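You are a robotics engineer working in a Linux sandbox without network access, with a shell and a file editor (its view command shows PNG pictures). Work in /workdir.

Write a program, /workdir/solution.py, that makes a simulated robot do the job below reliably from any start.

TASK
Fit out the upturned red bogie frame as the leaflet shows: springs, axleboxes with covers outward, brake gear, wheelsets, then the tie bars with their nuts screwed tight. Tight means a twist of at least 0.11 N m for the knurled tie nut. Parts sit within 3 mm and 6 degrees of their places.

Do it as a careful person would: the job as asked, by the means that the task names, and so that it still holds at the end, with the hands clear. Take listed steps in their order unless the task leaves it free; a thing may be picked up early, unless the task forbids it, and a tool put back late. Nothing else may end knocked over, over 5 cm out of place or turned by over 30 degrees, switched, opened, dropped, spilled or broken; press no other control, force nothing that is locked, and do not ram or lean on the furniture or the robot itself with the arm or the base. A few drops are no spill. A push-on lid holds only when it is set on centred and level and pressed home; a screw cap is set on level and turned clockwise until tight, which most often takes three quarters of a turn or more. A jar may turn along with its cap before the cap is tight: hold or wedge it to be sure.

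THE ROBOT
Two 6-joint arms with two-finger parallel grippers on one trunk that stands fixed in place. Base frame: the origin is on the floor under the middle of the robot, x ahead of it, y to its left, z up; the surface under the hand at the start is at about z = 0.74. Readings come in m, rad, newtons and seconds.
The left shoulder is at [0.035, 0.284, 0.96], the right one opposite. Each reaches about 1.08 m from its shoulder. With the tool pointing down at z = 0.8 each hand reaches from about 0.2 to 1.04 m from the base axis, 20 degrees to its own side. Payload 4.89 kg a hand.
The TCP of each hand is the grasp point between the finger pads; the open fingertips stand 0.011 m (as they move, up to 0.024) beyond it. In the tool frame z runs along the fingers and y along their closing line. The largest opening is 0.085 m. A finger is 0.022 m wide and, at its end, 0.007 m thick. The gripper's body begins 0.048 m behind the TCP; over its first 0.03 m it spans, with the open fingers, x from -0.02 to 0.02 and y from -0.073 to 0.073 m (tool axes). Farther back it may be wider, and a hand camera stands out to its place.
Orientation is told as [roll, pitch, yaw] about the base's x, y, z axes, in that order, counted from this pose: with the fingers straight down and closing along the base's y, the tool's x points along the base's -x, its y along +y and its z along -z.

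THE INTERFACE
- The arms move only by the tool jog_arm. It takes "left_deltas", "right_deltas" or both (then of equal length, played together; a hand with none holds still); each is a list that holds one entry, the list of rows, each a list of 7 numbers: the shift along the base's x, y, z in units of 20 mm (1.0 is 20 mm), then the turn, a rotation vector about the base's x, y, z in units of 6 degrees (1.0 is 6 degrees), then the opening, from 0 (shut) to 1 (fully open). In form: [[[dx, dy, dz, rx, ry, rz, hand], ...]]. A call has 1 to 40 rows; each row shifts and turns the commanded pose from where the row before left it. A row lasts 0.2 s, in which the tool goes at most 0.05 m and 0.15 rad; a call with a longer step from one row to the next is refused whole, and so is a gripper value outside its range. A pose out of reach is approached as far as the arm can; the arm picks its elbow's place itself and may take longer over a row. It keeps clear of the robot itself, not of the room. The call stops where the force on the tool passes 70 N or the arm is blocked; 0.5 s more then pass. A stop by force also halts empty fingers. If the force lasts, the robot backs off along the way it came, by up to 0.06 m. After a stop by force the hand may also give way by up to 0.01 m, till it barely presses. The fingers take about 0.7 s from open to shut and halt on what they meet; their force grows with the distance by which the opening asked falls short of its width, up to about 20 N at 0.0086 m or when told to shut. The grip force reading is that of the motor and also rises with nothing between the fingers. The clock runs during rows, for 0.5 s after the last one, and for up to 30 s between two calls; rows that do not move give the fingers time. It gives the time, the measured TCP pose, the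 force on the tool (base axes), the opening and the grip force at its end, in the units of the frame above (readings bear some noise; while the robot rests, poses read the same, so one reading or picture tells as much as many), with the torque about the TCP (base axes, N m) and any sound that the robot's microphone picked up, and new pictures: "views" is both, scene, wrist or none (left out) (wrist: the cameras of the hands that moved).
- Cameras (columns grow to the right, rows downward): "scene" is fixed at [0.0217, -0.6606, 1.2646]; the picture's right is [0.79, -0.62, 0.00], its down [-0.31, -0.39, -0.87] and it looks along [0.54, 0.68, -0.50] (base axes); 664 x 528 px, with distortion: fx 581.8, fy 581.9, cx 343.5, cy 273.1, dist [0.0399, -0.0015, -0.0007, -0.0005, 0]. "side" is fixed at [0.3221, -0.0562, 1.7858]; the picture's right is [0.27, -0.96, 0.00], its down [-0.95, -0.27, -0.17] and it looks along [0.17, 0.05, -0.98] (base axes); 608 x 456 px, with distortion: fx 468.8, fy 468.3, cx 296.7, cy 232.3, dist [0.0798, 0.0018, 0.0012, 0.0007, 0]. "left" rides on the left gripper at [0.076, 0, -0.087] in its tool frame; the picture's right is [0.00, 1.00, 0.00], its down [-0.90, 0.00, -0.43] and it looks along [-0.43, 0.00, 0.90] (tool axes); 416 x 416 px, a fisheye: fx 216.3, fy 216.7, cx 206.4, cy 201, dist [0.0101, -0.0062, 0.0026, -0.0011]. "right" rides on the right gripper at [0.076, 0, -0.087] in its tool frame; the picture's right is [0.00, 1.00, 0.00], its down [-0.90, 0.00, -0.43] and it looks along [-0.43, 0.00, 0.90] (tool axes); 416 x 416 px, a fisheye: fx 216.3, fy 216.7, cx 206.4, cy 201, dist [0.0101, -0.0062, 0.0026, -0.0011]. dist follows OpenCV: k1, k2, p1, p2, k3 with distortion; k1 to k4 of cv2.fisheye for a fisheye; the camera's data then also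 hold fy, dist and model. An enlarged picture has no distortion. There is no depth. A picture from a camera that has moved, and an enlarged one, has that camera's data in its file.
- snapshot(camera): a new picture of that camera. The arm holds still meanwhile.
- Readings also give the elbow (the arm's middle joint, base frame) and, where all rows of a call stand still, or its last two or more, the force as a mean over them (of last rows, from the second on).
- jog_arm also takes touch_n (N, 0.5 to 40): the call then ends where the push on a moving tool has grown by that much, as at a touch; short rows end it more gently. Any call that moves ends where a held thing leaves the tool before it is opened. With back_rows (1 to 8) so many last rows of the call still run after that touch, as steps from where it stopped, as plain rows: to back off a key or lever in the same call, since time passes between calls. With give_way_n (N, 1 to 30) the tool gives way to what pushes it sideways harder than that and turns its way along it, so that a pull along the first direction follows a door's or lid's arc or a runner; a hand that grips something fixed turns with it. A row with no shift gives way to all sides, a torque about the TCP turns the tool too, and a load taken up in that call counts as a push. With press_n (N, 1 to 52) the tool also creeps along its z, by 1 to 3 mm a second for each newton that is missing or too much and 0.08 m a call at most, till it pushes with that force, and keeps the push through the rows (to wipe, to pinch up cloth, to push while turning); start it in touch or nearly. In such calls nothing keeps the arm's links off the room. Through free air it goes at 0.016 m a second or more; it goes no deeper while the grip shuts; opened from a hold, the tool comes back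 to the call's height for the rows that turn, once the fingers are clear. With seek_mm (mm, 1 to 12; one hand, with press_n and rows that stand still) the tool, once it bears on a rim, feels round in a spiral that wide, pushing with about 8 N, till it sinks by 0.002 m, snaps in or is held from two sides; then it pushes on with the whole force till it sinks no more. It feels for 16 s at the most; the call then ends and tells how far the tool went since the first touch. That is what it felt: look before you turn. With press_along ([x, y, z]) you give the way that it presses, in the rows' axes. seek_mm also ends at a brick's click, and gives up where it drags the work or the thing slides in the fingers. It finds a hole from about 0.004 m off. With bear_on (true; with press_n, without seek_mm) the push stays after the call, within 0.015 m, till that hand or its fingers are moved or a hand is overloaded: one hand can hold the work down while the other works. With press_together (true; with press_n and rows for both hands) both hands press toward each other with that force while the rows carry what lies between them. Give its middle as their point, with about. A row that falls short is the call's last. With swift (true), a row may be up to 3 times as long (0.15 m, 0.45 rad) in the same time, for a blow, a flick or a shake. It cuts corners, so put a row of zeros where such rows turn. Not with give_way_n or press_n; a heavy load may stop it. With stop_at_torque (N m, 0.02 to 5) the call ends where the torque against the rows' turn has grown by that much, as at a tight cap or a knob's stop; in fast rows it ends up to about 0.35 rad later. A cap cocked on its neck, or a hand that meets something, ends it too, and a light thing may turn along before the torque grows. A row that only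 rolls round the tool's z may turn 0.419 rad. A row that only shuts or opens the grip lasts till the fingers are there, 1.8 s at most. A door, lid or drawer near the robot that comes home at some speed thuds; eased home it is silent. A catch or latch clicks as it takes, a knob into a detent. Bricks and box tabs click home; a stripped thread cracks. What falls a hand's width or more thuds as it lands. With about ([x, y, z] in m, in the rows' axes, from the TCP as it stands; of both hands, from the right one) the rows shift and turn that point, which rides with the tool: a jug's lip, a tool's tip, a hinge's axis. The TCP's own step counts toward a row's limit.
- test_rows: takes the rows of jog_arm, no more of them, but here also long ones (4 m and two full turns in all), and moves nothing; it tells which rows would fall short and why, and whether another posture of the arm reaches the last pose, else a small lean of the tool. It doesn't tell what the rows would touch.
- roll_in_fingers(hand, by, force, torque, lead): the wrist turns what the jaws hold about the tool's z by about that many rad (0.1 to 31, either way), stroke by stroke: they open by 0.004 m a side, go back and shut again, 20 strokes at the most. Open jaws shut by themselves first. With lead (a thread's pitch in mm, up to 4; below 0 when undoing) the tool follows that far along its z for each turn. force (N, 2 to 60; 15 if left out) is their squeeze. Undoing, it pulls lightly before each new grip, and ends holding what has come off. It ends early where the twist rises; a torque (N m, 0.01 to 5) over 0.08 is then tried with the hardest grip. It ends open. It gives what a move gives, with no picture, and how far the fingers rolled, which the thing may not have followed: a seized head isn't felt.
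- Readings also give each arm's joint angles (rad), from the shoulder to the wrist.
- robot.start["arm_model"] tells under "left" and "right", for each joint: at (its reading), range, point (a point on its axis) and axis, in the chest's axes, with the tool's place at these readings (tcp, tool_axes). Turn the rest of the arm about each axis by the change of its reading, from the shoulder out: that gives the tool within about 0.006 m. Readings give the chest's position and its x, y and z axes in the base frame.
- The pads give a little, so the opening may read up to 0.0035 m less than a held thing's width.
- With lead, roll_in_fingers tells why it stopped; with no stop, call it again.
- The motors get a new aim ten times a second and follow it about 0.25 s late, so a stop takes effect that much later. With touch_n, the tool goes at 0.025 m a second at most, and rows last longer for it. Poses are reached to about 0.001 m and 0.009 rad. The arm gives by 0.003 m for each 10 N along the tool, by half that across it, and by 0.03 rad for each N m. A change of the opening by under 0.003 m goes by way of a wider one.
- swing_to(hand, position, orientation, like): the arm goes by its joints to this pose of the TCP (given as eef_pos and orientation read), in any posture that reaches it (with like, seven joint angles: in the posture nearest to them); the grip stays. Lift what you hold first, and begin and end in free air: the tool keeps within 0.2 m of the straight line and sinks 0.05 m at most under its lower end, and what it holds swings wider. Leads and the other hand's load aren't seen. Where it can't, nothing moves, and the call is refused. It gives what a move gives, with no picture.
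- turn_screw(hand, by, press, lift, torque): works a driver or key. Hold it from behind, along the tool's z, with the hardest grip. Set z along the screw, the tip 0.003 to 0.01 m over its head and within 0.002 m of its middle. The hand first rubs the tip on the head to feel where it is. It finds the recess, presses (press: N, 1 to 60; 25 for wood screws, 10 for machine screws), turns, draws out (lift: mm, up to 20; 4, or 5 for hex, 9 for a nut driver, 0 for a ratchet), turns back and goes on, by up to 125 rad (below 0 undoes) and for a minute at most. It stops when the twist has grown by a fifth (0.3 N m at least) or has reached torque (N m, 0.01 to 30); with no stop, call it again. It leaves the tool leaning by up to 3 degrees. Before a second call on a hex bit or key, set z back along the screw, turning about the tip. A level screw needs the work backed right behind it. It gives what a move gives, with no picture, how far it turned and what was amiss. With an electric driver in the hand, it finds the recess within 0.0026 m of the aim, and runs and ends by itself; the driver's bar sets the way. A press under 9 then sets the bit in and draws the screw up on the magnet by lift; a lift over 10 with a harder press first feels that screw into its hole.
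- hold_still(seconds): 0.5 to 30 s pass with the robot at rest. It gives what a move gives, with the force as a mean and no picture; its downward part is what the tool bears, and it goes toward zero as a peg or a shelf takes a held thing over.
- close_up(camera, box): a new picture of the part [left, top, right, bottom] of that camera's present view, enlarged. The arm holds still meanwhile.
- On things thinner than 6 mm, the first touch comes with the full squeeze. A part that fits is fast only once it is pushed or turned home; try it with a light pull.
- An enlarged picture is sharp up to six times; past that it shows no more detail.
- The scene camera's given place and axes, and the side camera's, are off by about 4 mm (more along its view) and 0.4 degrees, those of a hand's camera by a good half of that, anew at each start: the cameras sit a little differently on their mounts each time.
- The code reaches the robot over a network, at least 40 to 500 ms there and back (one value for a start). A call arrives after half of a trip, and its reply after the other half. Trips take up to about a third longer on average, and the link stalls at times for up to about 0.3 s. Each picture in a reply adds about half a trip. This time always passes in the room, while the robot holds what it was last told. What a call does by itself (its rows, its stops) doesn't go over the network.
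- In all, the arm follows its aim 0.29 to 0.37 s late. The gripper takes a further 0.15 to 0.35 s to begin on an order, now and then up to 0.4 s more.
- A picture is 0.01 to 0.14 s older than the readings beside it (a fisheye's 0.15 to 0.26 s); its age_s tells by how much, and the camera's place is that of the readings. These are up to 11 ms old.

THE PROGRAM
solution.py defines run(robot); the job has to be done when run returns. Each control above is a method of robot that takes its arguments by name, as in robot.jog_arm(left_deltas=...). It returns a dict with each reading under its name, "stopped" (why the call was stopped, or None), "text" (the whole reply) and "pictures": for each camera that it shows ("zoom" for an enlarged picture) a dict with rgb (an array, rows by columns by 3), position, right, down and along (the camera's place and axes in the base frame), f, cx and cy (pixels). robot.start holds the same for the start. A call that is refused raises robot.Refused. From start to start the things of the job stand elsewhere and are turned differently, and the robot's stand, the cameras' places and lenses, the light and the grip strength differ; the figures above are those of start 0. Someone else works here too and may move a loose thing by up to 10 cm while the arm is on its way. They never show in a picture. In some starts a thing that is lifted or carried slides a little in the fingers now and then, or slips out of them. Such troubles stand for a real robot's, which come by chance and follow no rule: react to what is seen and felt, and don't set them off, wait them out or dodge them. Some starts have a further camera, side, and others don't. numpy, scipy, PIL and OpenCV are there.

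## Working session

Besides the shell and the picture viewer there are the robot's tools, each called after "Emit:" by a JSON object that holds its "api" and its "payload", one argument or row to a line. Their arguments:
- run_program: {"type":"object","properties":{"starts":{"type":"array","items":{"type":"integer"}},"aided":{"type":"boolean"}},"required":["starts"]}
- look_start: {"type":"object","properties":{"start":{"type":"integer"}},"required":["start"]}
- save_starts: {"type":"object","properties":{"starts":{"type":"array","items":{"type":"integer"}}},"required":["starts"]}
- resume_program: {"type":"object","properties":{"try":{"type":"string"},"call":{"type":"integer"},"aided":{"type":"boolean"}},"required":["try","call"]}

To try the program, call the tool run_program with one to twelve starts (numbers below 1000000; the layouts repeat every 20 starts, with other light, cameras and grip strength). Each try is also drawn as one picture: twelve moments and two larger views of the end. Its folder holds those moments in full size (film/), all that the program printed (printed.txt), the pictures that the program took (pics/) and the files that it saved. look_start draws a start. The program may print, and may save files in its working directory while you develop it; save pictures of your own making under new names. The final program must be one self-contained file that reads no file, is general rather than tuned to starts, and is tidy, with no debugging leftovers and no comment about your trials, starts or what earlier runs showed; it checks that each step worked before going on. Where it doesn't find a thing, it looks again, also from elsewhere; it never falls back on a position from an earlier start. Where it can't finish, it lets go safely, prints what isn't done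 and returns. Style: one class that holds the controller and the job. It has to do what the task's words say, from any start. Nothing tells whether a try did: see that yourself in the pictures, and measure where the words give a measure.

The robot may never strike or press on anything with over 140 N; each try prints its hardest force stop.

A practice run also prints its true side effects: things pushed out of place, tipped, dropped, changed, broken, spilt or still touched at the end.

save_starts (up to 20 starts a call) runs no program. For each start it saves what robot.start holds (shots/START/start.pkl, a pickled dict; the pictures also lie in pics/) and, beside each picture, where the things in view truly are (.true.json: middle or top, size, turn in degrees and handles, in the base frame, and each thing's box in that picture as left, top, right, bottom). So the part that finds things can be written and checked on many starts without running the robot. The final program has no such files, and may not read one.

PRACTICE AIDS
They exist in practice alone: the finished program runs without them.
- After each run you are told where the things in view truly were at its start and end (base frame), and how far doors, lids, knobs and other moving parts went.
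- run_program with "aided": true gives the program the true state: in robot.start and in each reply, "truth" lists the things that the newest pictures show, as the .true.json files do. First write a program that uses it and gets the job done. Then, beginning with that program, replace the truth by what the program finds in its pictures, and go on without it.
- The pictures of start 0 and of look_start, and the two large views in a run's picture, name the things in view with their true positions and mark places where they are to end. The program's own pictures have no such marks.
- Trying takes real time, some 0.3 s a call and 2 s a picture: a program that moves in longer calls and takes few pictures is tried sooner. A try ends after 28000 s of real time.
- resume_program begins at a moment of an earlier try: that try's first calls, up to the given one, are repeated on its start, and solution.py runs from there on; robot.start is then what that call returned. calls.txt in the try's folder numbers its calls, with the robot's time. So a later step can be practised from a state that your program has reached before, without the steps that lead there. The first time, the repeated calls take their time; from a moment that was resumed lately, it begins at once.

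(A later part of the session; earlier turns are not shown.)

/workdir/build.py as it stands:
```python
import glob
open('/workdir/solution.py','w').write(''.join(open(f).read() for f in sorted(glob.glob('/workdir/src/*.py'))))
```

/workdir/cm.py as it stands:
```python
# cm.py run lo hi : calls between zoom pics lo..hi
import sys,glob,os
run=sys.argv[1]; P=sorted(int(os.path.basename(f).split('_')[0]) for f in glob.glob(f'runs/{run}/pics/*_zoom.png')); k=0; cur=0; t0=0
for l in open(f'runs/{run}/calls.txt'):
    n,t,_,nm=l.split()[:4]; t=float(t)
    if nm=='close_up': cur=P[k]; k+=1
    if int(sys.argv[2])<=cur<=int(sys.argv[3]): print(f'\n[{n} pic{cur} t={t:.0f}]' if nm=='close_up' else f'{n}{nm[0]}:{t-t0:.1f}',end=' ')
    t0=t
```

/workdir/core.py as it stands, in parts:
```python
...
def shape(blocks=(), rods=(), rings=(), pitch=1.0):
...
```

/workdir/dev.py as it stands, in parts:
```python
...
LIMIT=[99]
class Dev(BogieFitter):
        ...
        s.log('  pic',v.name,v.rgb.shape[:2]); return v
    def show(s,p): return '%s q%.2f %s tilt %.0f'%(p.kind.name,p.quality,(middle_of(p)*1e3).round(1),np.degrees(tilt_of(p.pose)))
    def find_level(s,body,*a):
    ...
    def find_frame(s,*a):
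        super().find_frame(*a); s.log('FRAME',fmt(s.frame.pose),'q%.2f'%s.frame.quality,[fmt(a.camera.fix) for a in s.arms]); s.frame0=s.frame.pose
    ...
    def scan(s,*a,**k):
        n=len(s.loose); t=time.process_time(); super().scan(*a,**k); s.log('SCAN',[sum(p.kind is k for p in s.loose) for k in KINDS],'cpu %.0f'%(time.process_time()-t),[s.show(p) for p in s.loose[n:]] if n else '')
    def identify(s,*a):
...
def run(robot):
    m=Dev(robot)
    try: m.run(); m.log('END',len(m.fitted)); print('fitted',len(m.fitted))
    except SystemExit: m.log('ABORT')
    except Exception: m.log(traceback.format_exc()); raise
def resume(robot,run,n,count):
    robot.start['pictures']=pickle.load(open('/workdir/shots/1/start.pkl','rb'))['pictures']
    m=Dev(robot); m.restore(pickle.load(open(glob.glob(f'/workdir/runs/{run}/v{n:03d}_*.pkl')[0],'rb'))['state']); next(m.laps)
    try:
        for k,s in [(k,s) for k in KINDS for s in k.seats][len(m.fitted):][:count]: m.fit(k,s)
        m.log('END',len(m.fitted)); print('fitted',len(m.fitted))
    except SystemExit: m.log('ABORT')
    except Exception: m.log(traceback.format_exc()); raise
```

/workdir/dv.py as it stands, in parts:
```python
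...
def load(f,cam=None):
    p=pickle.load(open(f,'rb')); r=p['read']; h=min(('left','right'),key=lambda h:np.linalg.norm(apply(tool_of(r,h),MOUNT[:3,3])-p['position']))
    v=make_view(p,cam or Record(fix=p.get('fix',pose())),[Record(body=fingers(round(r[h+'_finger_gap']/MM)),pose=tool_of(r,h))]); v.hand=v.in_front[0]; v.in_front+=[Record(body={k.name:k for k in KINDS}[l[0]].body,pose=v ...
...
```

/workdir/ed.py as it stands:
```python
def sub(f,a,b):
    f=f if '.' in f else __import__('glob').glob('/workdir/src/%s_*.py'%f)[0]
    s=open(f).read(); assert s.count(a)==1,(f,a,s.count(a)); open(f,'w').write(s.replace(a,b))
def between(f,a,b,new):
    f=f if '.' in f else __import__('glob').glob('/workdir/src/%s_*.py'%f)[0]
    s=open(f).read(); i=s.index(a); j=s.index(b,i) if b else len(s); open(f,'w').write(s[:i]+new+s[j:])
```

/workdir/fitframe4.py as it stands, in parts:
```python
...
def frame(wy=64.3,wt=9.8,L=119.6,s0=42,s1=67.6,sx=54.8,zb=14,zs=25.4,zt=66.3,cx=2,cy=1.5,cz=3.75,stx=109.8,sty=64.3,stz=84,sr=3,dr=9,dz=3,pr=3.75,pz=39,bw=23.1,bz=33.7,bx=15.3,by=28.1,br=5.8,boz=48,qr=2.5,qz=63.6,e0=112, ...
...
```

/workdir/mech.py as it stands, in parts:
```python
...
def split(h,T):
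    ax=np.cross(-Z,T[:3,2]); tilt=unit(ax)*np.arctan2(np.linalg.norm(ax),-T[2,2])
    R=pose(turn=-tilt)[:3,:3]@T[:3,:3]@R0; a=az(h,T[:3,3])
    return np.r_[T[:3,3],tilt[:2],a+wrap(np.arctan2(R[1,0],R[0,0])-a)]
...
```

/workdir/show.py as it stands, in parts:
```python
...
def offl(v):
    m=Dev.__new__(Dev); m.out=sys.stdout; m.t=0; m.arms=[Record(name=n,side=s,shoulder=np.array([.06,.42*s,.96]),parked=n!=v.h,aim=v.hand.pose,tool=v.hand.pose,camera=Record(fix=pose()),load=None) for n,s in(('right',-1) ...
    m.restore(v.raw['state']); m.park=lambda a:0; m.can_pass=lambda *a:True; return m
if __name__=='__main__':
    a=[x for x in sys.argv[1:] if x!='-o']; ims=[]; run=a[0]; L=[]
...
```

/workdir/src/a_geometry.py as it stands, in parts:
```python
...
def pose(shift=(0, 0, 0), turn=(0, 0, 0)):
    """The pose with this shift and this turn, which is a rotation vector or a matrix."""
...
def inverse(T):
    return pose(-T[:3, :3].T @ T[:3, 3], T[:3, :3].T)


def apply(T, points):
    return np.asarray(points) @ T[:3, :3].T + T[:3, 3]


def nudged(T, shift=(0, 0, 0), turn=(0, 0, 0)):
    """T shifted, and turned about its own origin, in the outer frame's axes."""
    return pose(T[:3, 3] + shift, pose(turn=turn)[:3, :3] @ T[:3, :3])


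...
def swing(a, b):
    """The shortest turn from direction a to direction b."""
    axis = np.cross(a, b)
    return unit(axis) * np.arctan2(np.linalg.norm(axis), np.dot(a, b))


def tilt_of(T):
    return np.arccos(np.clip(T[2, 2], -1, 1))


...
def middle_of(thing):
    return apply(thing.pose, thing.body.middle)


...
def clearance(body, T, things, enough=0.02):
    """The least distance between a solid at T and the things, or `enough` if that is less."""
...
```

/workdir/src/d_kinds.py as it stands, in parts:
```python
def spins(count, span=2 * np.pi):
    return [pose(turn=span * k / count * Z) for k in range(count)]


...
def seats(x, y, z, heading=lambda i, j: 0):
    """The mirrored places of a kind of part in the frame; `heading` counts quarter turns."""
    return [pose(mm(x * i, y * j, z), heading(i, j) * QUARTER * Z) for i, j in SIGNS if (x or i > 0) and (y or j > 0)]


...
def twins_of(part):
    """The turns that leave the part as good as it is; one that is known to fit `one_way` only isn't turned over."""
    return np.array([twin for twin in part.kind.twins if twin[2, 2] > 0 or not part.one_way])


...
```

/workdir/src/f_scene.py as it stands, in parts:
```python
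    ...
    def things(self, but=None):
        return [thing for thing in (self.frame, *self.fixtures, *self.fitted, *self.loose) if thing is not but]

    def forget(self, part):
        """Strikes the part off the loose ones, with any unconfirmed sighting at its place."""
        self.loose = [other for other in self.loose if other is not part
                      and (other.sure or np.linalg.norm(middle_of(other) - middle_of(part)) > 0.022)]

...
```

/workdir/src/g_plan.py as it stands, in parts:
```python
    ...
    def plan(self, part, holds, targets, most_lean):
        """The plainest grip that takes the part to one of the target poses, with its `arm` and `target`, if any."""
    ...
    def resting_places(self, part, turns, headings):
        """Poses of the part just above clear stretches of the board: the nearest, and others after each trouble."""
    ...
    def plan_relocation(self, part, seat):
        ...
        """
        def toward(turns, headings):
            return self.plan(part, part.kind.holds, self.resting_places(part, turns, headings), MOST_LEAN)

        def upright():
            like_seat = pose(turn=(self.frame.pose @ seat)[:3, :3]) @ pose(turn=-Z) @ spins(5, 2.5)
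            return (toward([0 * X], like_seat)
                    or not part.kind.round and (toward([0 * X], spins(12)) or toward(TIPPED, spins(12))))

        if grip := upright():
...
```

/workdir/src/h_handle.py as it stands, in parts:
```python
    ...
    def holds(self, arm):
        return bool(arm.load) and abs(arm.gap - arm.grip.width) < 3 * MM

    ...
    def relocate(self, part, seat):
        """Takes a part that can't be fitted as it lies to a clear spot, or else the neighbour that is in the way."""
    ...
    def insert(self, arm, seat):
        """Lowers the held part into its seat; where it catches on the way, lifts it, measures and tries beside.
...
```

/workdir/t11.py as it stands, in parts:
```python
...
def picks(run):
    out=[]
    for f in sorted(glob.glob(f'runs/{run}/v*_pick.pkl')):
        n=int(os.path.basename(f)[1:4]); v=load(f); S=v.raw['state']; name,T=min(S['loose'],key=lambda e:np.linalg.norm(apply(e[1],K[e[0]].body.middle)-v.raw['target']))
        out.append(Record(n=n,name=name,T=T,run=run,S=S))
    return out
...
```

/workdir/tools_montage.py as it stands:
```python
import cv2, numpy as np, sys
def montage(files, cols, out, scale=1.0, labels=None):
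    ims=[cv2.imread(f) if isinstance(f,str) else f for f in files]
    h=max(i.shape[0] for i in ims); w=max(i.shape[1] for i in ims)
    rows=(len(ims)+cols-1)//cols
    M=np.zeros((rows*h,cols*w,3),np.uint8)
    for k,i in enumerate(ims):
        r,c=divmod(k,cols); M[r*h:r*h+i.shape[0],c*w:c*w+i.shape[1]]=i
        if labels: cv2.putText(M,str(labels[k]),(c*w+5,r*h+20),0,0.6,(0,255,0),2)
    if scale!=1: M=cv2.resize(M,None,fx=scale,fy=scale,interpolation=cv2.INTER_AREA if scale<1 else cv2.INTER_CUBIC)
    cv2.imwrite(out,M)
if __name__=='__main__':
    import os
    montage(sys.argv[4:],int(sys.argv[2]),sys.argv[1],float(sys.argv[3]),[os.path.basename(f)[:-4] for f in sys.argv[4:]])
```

```bash
cd /workdir && cat > t27.py <<'E'
# planner fuzz: t27.py seed n [kind index]
from show import *
import re
rng=np.random.default_rng(int(sys.argv[1])); runs=sorted(glob.glob('runs/016_*'))
def setup(run,kind):
    for f in sorted(glob.glob(run+'/v*_pick.pkl')):
        S=pickle.load(open(f,'rb'))['state']
        if len(S['fitted'])>=sum(len(k.seats) for k in KINDS[:KINDS.index(kind)]): return offl(load(f))
def chain(m,p,out):
    m.log=lambda *a:0
    def pick(q,g): out.append('%s%s w%.0f r%.1f l%.2f s%.0f u%.0f'%('' if q is p else 'NB:',g.arm.name[0],g.style[0]*1e3,*g.style[1:3],*np.array(g.style[3:])*1e3)); g.arm.load=q; g.arm.grip=g; m.forget(q)
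    def sd(arm,T):
        q=arm.load; out.append('->%.0f (%.2f)'%(np.degrees(tilt_of(T)),np.pi-tilt_of(T@inverse(arm.grip.held)))); q.pose=nudged(T,-DROP*Z)
        for s in (1,-1):
            if .8<s*T[2,2]<.95: q.pose=nudged(q.pose,turn=swing(T[:3,2],s*Z)); q.pose=nudged(q.pose,(m.board.pose[2,3]+.009-apply(q.pose,q.body.corners)[:,2].min())*Z)
        m.loose.append(q)
    m.pick=pick; m.set_down=sd; m.inspect=lambda q:q; seat=p.kind.seats[0]
    for _ in range(5):
        g=m.plan(p,p.kind.holds[:1],m.frame.pose@seat@twins_of(p),.35)
        if g and g.square: pick(p,g); return out.append('OK')
        m.relocate(p,seat)
    out.append('LOOP')
if __name__=='__main__':
  for it in range(int(sys.argv[2])):
    kind=KINDS[int(sys.argv[3]) if sys.argv[3:] else rng.choice([0,1,2,3,5,6])]; run=runs[rng.integers(len(runs))]; m=setup(run,kind)
    c=[p for p in m.loose if p.kind is kind]
    if not c: continue
    p=c[rng.integers(len(c))]; home=apply(inverse(m.board.pose),middle_of(p))
    for _ in range(500):
        st=kind.fallen if rng.random()<.75 else kind.upright; st=st[rng.integers(len(st))]
        xy=home[:2]+rng.uniform(-.08,.08,2); on=(abs(xy)<BOARD_EDGES).all()
        if xy[0]<-.185 or kind is BEAM and st[2,2]<-.9: continue
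        p.pose=m.board.pose@pose([*xy,.009*on])@st
        if clearance(p.body,nudged(p.pose,MM*Z),m.things(but=p)+[m.board])>.0005: break
    out=[run[-2:],kind.name,(middle_of(p)*1e3).round(),'tilt %.0f'%np.degrees(tilt_of(p.pose)),'clr %.0f'%(1e3*clearance(p.body,p.pose,m.things(but=p),.05))]; t=time.process_time()
    try: chain(m,p,out)
    except RuntimeError as e: out.append('FAIL '+str(e))
    print(it,*out,'cpu %.0f'%(time.process_time()-t),flush=True)
E
(timeout 550 python t27.py 1 16 2 > tmp/f1.txt 2>&1 &  timeout 550 python t27.py 2 40 > tmp/f2.txt 2>&1; wait); cat tmp/f1.txt tmp/f2.txt
```

```text
0 88 brake beam [840. 250. 753.] tilt 0 clr 11 l w5 r0.0 l0.00 s0 u0 ->0 (0.00) l w12 r0.0 l0.00 s0 u0 OK cpu 2
1 81 brake beam [749. 258. 762.] tilt 0 clr 40 l w12 r0.0 l0.00 s0 u0 OK cpu 0
2 81 brake beam [714. 474. 762.] tilt 0 clr 50 l w12 r0.0 l0.00 s0 u0 OK cpu 0
3 90 brake beam [649. 390. 757.] tilt 90 clr 10 l w5 r0.0 l0.00 s7 u0 ->90 (0.00) l w12 r0.0 l0.00 s0 u0 ->90 (0.00) l w5 r0.0 l0.00 s-7 u0 ->29 (1.07) l w12 r0.0 l0.00 s0 u0 OK cpu 145
4 97 brake beam [838.  63. 753.] tilt 0 clr 19 FAIL the brake beam can't be gripped where it lies cpu 66
5 85 brake beam [718. 159. 762.] tilt 0 clr 31 l w12 r0.0 l0.00 s0 u0 OK cpu 0
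6 92 brake beam [730. 209. 757.] tilt 90 clr 8 l w12 r0.0 l0.00 s32 u0 ->29 (1.07) l w12 r0.0 l0.00 s0 u0 OK cpu 20
7 97 brake beam [601. 320. 757.] tilt 90 clr 5 l w5 r0.0 l0.00 s7 u0 ->29 (1.07) l w12 r0.0 l0.00 s0 u0 OK cpu 15
8 97 brake beam [680. 358. 757.] tilt 90 clr 43 l w5 r0.0 l0.00 s-7 u0 ->29 (1.07) l w12 r0.0 l0.00 s0 u0 OK cpu 12
9 88 brake beam [698. 332. 762.] tilt 0 clr 5 l w5 r0.0 l0.00 s0 u0 ->0 (0.00) l w12 r0.0 l0.00 s0 u0 OK cpu 3
10 88 brake beam [697. 337. 757.] tilt 90 clr 5 l w5 r0.0 l0.00 s-7 u0 ->29 (1.07) l w12 r0.0 l0.00 s0 u0 OK cpu 13
11 81 brake beam [716. 435. 757.] tilt 90 clr 50 l w5 r0.0 l0.00 s-7 u0 ->29 (1.07) l w12 r0.0 l0.00 s0 u0 OK cpu 11
12 95 brake beam [440. 260. 757.] tilt 90 clr 23 l w5 r0.0 l0.00 s-7 u0 ->29 (1.07) l w12 r0.0 l0.00 s0 u0 OK cpu 21
13 88 brake beam [734. 250. 757.] tilt 90 clr 46 l w5 r0.0 l0.00 s-7 u0 ->29 (1.07) l w12 r0.0 l0.00 s0 u0 OK cpu 13
14 83 brake beam [648. 498. 757.] tilt 90 clr 46 l w5 r0.0 l0.00 s7 u0 ->29 (1.07) l w12 r0.0 l0.00 s14 u0 OK cpu 14
15 81 brake beam [830. 281. 753.] tilt 0 clr 13 l w12 r0.0 l0.00 s0 u0 OK cpu 0
0 85 nut [732. -42. 755.] tilt 0 clr 50 r w15 r0.0 l0.00 s0 u0 OK cpu 0
1 93 tie bar [781.  78. 756.] tilt 96 clr 49 l w60 r0.0 l0.00 s-9 u0 ->96 (0.00) l w16 r0.0 l0.00 s0 u2 ->29 (1.07) l w12 r0.0 l0.00 s0 u0 OK cpu 34
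2 99 spring [ 482. -199.  756.] tilt 90 clr 50 r w14 r0.0 l0.60 s6 u2 ->180 (0.97) r w14 r0.0 l0.00 s0 u0 OK cpu 2
3 80 nut [ 743. -205.  748.] tilt 90 clr 36 r w15 r0.0 l0.60 s3 u2 ->180 (0.97) r w15 r0.0 l0.00 s0 u0 OK cpu 5
4 99 brake link [590.  96. 755.] tilt 0 clr 18 l w13 r0.0 l0.00 s0 u0 OK cpu 0
5 81 tie bar [832. -16. 748.] tilt 0 clr 2 l w60 r0.0 l0.00 s9 u0 ->0 (0.00) r w12 r0.0 l0.00 s0 u0 OK cpu 3
6 81 brake link [ 748. -264.  756.] tilt 90 clr 37 r w44 r0.0 l-0.60 s-6 u2 ->180 (0.97) r w13 r0.0 l0.00 s0 u0 OK cpu 1
7 81 axlebox [ 437. -226.  761.] tilt 90 clr 38 r w32 r0.0 l0.60 s0 u2 ->0 (0.97) r w23 r0.0 l0.00 s0 u0 OK cpu 1
8 97 axlebox [ 506. -326.  759.] tilt 0 clr 46 r w23 r0.0 l0.00 s0 u0 OK cpu 0
9 86 tie bar [794. -35. 748.] tilt 180 clr 2 l w12 r0.0 l0.00 s0 u0 ->180 (0.00) r w12 r0.0 l0.00 s0 u0 ->180 (0.00) r w12 r0.0 l0.00 s0 u0 ->180 (0.00) r w12 r0.0 l0.00 s0 u0 ->180 (0.00) r w12 r0.0 l0.00 s0 u0 ->180 (0.00) LOOP cpu 185
10 80 spring [755. -32. 747.] tilt 90 clr 33 r w14 r0.0 l-0.60 s-6 u2 ->180 (0.97) r w14 r0.0 l0.00 s0 u0 OK cpu 3
11 83 nut [ 633. -125.  757.] tilt 90 clr 25 r w15 r0.0 l0.60 s3 u2 ->180 (0.97) r w15 r0.0 l0.00 s0 u0 OK cpu 6
12 97 brake beam [749. 103. 748.] tilt 90 clr 30 l w5 r0.0 l0.00 s-7 u0 ->29 (1.07) r w12 r0.0 l0.00 s0 u0 OK cpu 29
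13 86 tie bar [693.  15. 757.] tilt 180 clr 7 l w12 r0.0 l0.00 s0 u0 ->180 (0.00) l w12 r0.0 l0.00 s0 u0 ->180 (0.00) l w12 r0.0 l0.00 s0 u0 ->180 (0.00) l w12 r0.0 l0.00 s0 u0 ->180 (0.00) l w12 r0.0 l0.00 s0 u0 ->180 (0.00) LOOP cpu 152
14 97 axlebox [ 405. -332.  759.] tilt 0 clr 45 r w23 r0.0 l0.00 s0 u0 OK cpu 0
15 95 tie bar [789.  44. 746.] tilt 96 clr 14 l w16 r0.0 l0.15 s0 u2 ->29 (1.08) l w12 r0.0 l0.00 s0 u0 OK cpu 17
```

```bash
cd /workdir && python - <<'E'
from ed import *
sub('g','''        def toward(turns, headings):
            return self.plan(part, part.kind.holds, self.resting_places(part, turns, headings), MOST_LEAN)

        def upright():
            like_seat = pose(turn=(self.frame.pose @ seat)[:3, :3]) @ pose(turn=-Z) @ spins(5, 2.5)
            return (toward([0 * X], like_seat)
                    or not part.kind.round and (toward([0 * X], spins(12)) or toward(TIPPED, spins(12))))
''','''        def toward(turns, headings, holds=part.kind.holds):
            return self.plan(part, holds, self.resting_places(part, turns, headings), MOST_LEAN)

        def upright():
            like_seat = pose(turn=(self.frame.pose @ seat)[:3, :3]) @ pose(turn=-Z) @ spins(5, 2.5)
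            endwise = [hold for hold in part.kind.holds if hold.axis is X]
            return (toward([0 * X], like_seat)
                    or not part.kind.round and (toward([0 * X], spins(12)) or toward(TIPPED, spins(12), endwise)))
''')
E
python lint.py; cat t19.py; cat > t28.py <<'E'
from t27 import *
m=setup('runs/016_start97',BEAM); print(fmt(m.board.pose),[fmt(f.pose) for f in m.fixtures]); print([(p.kind.name,(middle_of(p)*1e3).round()) for p in m.loose])
E
python t28.py 1
```

```text
1318 lines; over 120: 0
from show import *
import collections
for run,n,name in [a.split(':') for a in sys.argv[1:]]:
    v=get(run,n); m=offl(v)
    part=min([p for p in m.loose if name in p.kind.name],key=lambda p:np.linalg.norm(middle_of(p)-v.raw['target']))
    print(run,fmt(inverse(m.board.pose)@part.pose), [ (p.kind.name,(middle_of(p)*1e3).round()) for p in m.loose if np.linalg.norm(middle_of(p)-middle_of(part))<.15])
    arm=m.arm_for(middle_of(part)); things=m.obstacles(part); C=collections.Counter()
    for g in grips(part,part.kind.holds,middle_yaw(arm,middle_of(part))):
        if g.style[1]: continue
        T=g.tool; why=["%.0f"%(g.width*1e3)]
        if not in_reach(arm,T): why.append('reach')
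        if clearance(fingers(round(g.gap/MM)),T,[part],MM)<=0: why.append('own')
        for b,bn in (fingers(round(g.gap/MM)),'f'),(fingers(round(g.width/MM)),'f'),(HOUSING,'h'):
            if apply(T,b.corners)[:,2].min()<m.board.pose[2,3]+MM: why.append('table')
            if clearance(b,T,[m.board],MM)<MM: why.append('board')
            for t in things:
                if clearance(b,T,[t],g.margin)<g.margin: why.append(bn+('beside' if t.body is BESIDE_BOARD else 'leaf' if t.body is LEAFLET else getattr(getattr(t,'kind',0),'name','x')))
        C[tuple(sorted(set(why)))]+=1
    print(sorted(C.items(),key=lambda e:len(e[0]))[:9])
[549.1  50.4 740.1] [-0.   0.   0.1] ['[796.  -28.6 740.1] [-0.  -0.  -1.9]', '[498.8 364.2 779.6] [-0. -0.  0.]', '[499.  264.3 779.3] [-0. -0. -0.]']
[('wheelset', array([499., 364., 780.])), ('wheelset', array([499., 264., 779.])), ('brake beam', array([764.,  27., 753.])), ('nut', array([638., -52., 755.])), ('nut', array([ 763., -204.,  746.])), ('nut', array([ 551., -154.,  755.])), ('axlebox', array([ 367., -408.,  748.])), ('brake link', array([ 673., -360.,  752.])), ('nut', array([ 631., -345.,  746.])), ('tie bar', array([631., 113., 757.])), ('tie bar', array([687.,  50., 757.])), ('brake beam', array([613., 305., 762.]))]
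```

```bash
cd /workdir && python - <<'E'
from ed import *
sub('dev.py',"def resume(robot,run,n,count):","def resume(robot,run,n,count,recal=False):")
sub('dev.py',"""; next(m.laps)
    try:
""","""; next(m.laps)
    try:
        if recal: m.frame=None; m.find_frame(m.arms)
""")
E
cat > solution.py <<'E'
import sys; sys.path.insert(0,'/workdir')
import dev
dev.LIMIT[0]=4
def run(robot): dev.resume(robot,'016_start90',90,2,True)
E
```

```text
(no output)
```

Emit:
{"api": "resume_program", "payload": {
  "try": "017_start110",
  "call": 383
}}

```text
start 110: the program ran to its end; ended at 1004 s after 109 calls; force stops 0; side effects: none; picture: runs/019_start110/film.png
truly, at the start (base frame, m): bogie frame middle [0.622, -0.021, 0.791], turned -88.0 degrees; yellow coil spring middle [0.621, -0.432, 0.749], turned 85.0 degrees; bronze axlebox middle [0.652, -0.331, 0.759], turned 59.0 degrees; yellow coil spring middle [0.554, -0.218, 0.758], turned -59.0 degrees; bronze axlebox middle [0.834, -0.166, 0.759], turned -158.0 degrees; yellow coil spring middle [0.86, -0.373, 0.758], turned 2.0 degrees; bronze axlebox middle [0.863, -0.264, 0.759], turned 105.0 degrees; yellow coil spring middle [0.738, -0.321, 0.758], turned -172.0 degrees; bronze axlebox middle [0.776, -0.425, 0.751], turned -24.0 degrees; wheelset middle [0.65, 0.314, 0.78], turned -90.0 degrees; tie bar middle [0.792, 0.0, 0.757], turned -90.0 degrees; blue brake beam middle [0.894, 0.096, 0.748], turned 7.0 degrees; wheelset middle [0.65, 0.214, 0.78], turned -90.0 degrees; tie bar middle [0.838, 0.0, 0.757], turned -90.0 degrees; blue brake beam middle [0.706, 0.405, 0.761], turned -42.0 degrees; brass brake link middle [0.587, -0.389, 0.754], turned -40.0 degrees
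truly, at the end (base frame, m): bogie frame middle [0.622, -0.021, 0.791], turned -88.0 degrees; yellow coil spring middle [0.687, -0.075, 0.784], turned 57.0 degrees; bronze axlebox middle [0.558, -0.078, 0.803], turned -88.0 degrees; yellow coil spring middle [0.56, -0.077, 0.784], turned 24.0 degrees; bronze axlebox middle [0.689, -0.075, 0.803], turned 92.0 degrees; yellow coil spring middle [0.556, 0.031, 0.784], turned -77.0 degrees; bronze axlebox middle [0.686, 0.035, 0.803], turned 92.0 degrees; yellow coil spring middle [0.685, 0.035, 0.784], turned 102.0 degrees; bronze axlebox middle [0.554, 0.032, 0.803], turned -88.0 degrees; wheelset middle [0.65, 0.314, 0.78], turned -90.0 degrees; tie bar middle [0.792, 0.0, 0.757], turned -90.0 degrees; blue brake beam middle [0.623, -0.039, 0.809], turned -88.0 degrees; wheelset middle [0.65, 0.214, 0.78], turned -90.0 degrees; tie bar middle [0.838, 0.0, 0.757], turned -90.0 degrees; blue brake beam middle [0.622, -0.004, 0.809], turned 91.0 degrees; brass brake link middle [0.587, -0.389, 0.754], turned -40.0 degrees
fitted 10
```

```bash
cd /workdir && grep -v "pic\|>s\|look_from" runs/019_start110/log.txt | cut -c1-175 | head -30
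```

```text
 781.8   mv l park True [ 479.2  520.6 1067.8] [ 0. -0.  0.] e [-0.8  0.6 -2.2] 0.002 gap 84.7 [-0.4, -0.6, -0.2] 
 786.2 LEVEL [624.8 -19.  749. ] [-0.  -0.  91.8] q0.53
 811.6   mv r park True [ 480.2 -520.  1070.7] [ 0. -0.  0.] e [0.2 0.  0.7] 0.002 gap 85.0 [-0.1, 0.0, 0.3] 
 830.8 FRAME [621.  -21.3 749. ] [ 0.   0.  91.7] q0.68 ['[-2.4 -1.   1.6] [-0.3  0.3  0.2]', '[-1.9  0.1 -5.3] [0.  0.4 0.2]']
 841.3  ident brake beam q0.58 [757.8 149.5 756.2] tilt 90
 841.3  ident brake beam q0.58 [757.9 149.5 756.3] tilt 90
 841.3  plan brake beam None cpu 0.0
 841.3  plan brake beam None cpu 0.4
 841.3  plan brake beam None cpu 0.4
 841.3  plan brake beam ('left', array([ 0.  , -0.  , -1.57]), array([ 1.07, -0.  ,  1.57]), array([13.3, -0. , 20. ]), 'gap 21 margin 7.0') cpu 0.1
 874.4  pregrasp brake beam q0.62 [-0.3 -0.1 -0. ] [-0. -0. -0.]
 883.1   mv l set_down>t True [760.2 139.6 809.9] [ 1.07 -0.    1.57] e [-0.5  0.8  0.8] 0.004 gap 5.3 [0.3, 0.6, -0.7] 
 889.8   mv l set_down False [761.4 138.5 785.8] [ 1.07 -0.    1.57] e [ 0.7 -0.3  3.7] 0.002 gap 5.3 [-0.7, -0.2, 0.5] TOUCH
 890.9   mv l release True [761.4 138.5 785.8] [ 1.07 -0.    1.57] e [ 0.6 -0.3 -0. ] 0.002 gap 5.3 [0.8, 0.5, 1.1] 
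 892.5   mv l release True [761.4 138.5 785.8] [ 1.07 -0.    1.57] e [ 0.5 -0.2 -0. ] 0.002 gap 20.7 [-0.5, 0.5, -0.9] 
 894.9   mv l release True [760.  120.1 904.7] [ 1.07 -0.01  1.57] e [-0.9 -0.2 -0.3] 0.003 gap 20.7 [-0.3, 0.6, -0.7] 
 904.4  ident brake beam q0.57 [760.4 141.8 761.5] tilt 0
 904.4  ident brake beam q0.57 [760.4 141.8 761.5] tilt 0
 904.4  plan brake beam ('left', array([ 0.,  0., -0.]), array([-0.  ,  0.  ,  0.03]), array([ 0. , -2.2, 13.5]), 'gap 28 margin 7.0') cpu 0.1
 916.1  pregrasp brake beam q0.71 [ 0.3 -0.5 -0. ] [0. 0. 0.]
 919.5   mv l insert>t True [621.7 -36.5 873.9] [-0.    0.    0.02] e [ 0.3 -0.2 -1.8] 0.008 gap 12.0 [0.7, -0.2, -0.9] 
 919.5  held brake beam q0.72 [-0.2 -0.7  0. ] [0.  0.1 0.1]
 919.5  stands True q0.70 [ 0.4 -0.1] -0.01
 922.8   mv l insert True [620.7 -36.4 843.5] [0.   0.   0.03] e [-0.5 -0.8  0.8] 0.003 gap 12.0 [-0.2, -1.0, -0.6] 
 928.2   mv l insert False [621.9 -35.8 823.4] [0.   0.   0.03] e [ 0.7 -0.2  3.7] 0.004 gap 12.0 [-0.2, -0.4, 1.2] TOUCH
 928.2  DEPTH brake beam 0 -0.3 
 929.2   mv l release True [621.9 -35.8 823.4] [0.   0.   0.03] e [ 0.6 -0.2 -0. ] 0.004 gap 12.0 [-0.8, 0.0, 0.2] 
 930.8   mv l release True [621.9 -35.8 823.4] [0.   0.   0.03] e [ 0.4 -0.1 -0. ] 0.003 gap 20.0 [0.8, 0.2, 0.1] 
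 932.8   mv l release True [619.9 -34.9 905. ] [ 0.   -0.    0.03] e [-1.6  0.8  0. ] 0.002 gap 20.0 [0.1, -0.6, -0.6] 
 940.1  stands True q0.68 [ 0.1 -0. ] 0.06
```

```bash
cd /workdir && cat > nutpics.py <<'E'
# nutpics.py NNN : for each try the close-up after each series of roll_in_fingers calls
import sys,glob,os,cv2,numpy as np
from tools_montage import montage
ims=[];L=[]
for d in sorted(glob.glob(f'runs/{sys.argv[1]}_*')):
    P=sorted(glob.glob(d+'/pics/*_zoom.png'),key=lambda f:int(os.path.basename(f).split('_')[0])); k=0; rolls=[]; t0=0; out=[]
    for l in open(d+'/calls.txt'):
        n,t,_,nm=l.split()[:4]; t=float(t)
        if nm=='roll_in_fingers': rolls.append(round(t-t0))
        if nm=='close_up':
            if rolls:
                im=cv2.imread(P[k]); h,w=im.shape[:2]; r=int(min(h,w)*.27)
                ims.append(cv2.resize((255*(im[h//2-r:h//2+r,w//2-r:w//2+r]/255)**.75).astype(np.uint8),(160,160))); L.append(d.split('start')[1]); out.append(sum(rolls)); rolls=[]
            k+=1
        t0=t
    print(d,out)
montage(ims,8,'tmp/a.png',1,L)
E
python nutpics.py 017
```

```text
runs/017_start100 [167, 166, 165, 163]
runs/017_start101 []
runs/017_start102 [159, 157, 159, 160]
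runs/017_start103 [159, 160, 160, 160]
runs/017_start104 [162, 163, 161, 164]
runs/017_start105 [165, 163, 166, 163]
runs/017_start106 [161, 160, 160, 160]
runs/017_start107 [165, 164, 165, 165]
runs/017_start108 [160, 160, 160, 161]
runs/017_start109 [162, 161, 164, 160]
runs/017_start110 []
runs/017_start111 [162, 163, 162, 165]
```

View /workdir/tmp/a.png

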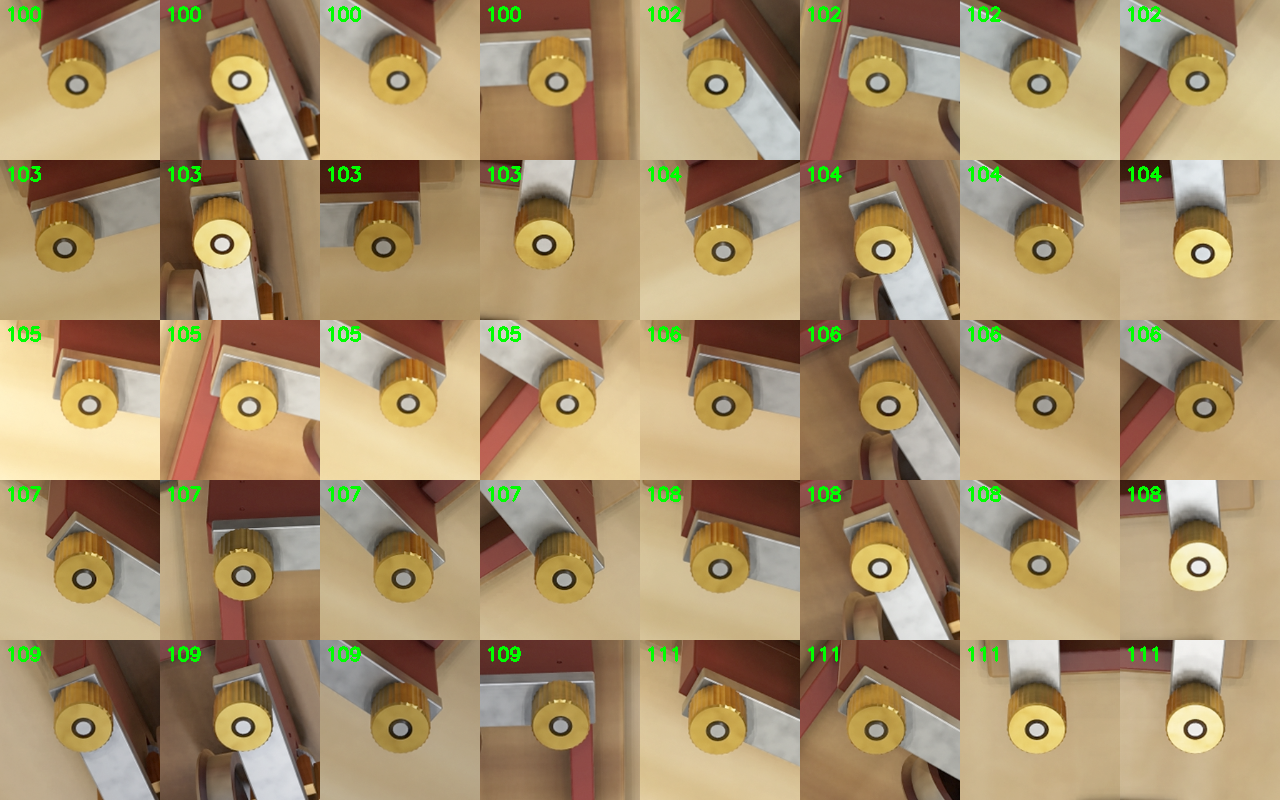

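```bash
cd /workdir && python lint.py && python build.py && mkdir -p old/src_020 && cp src/*.py old/src_020/
```

```text
1318 lines; over 120: 0
```

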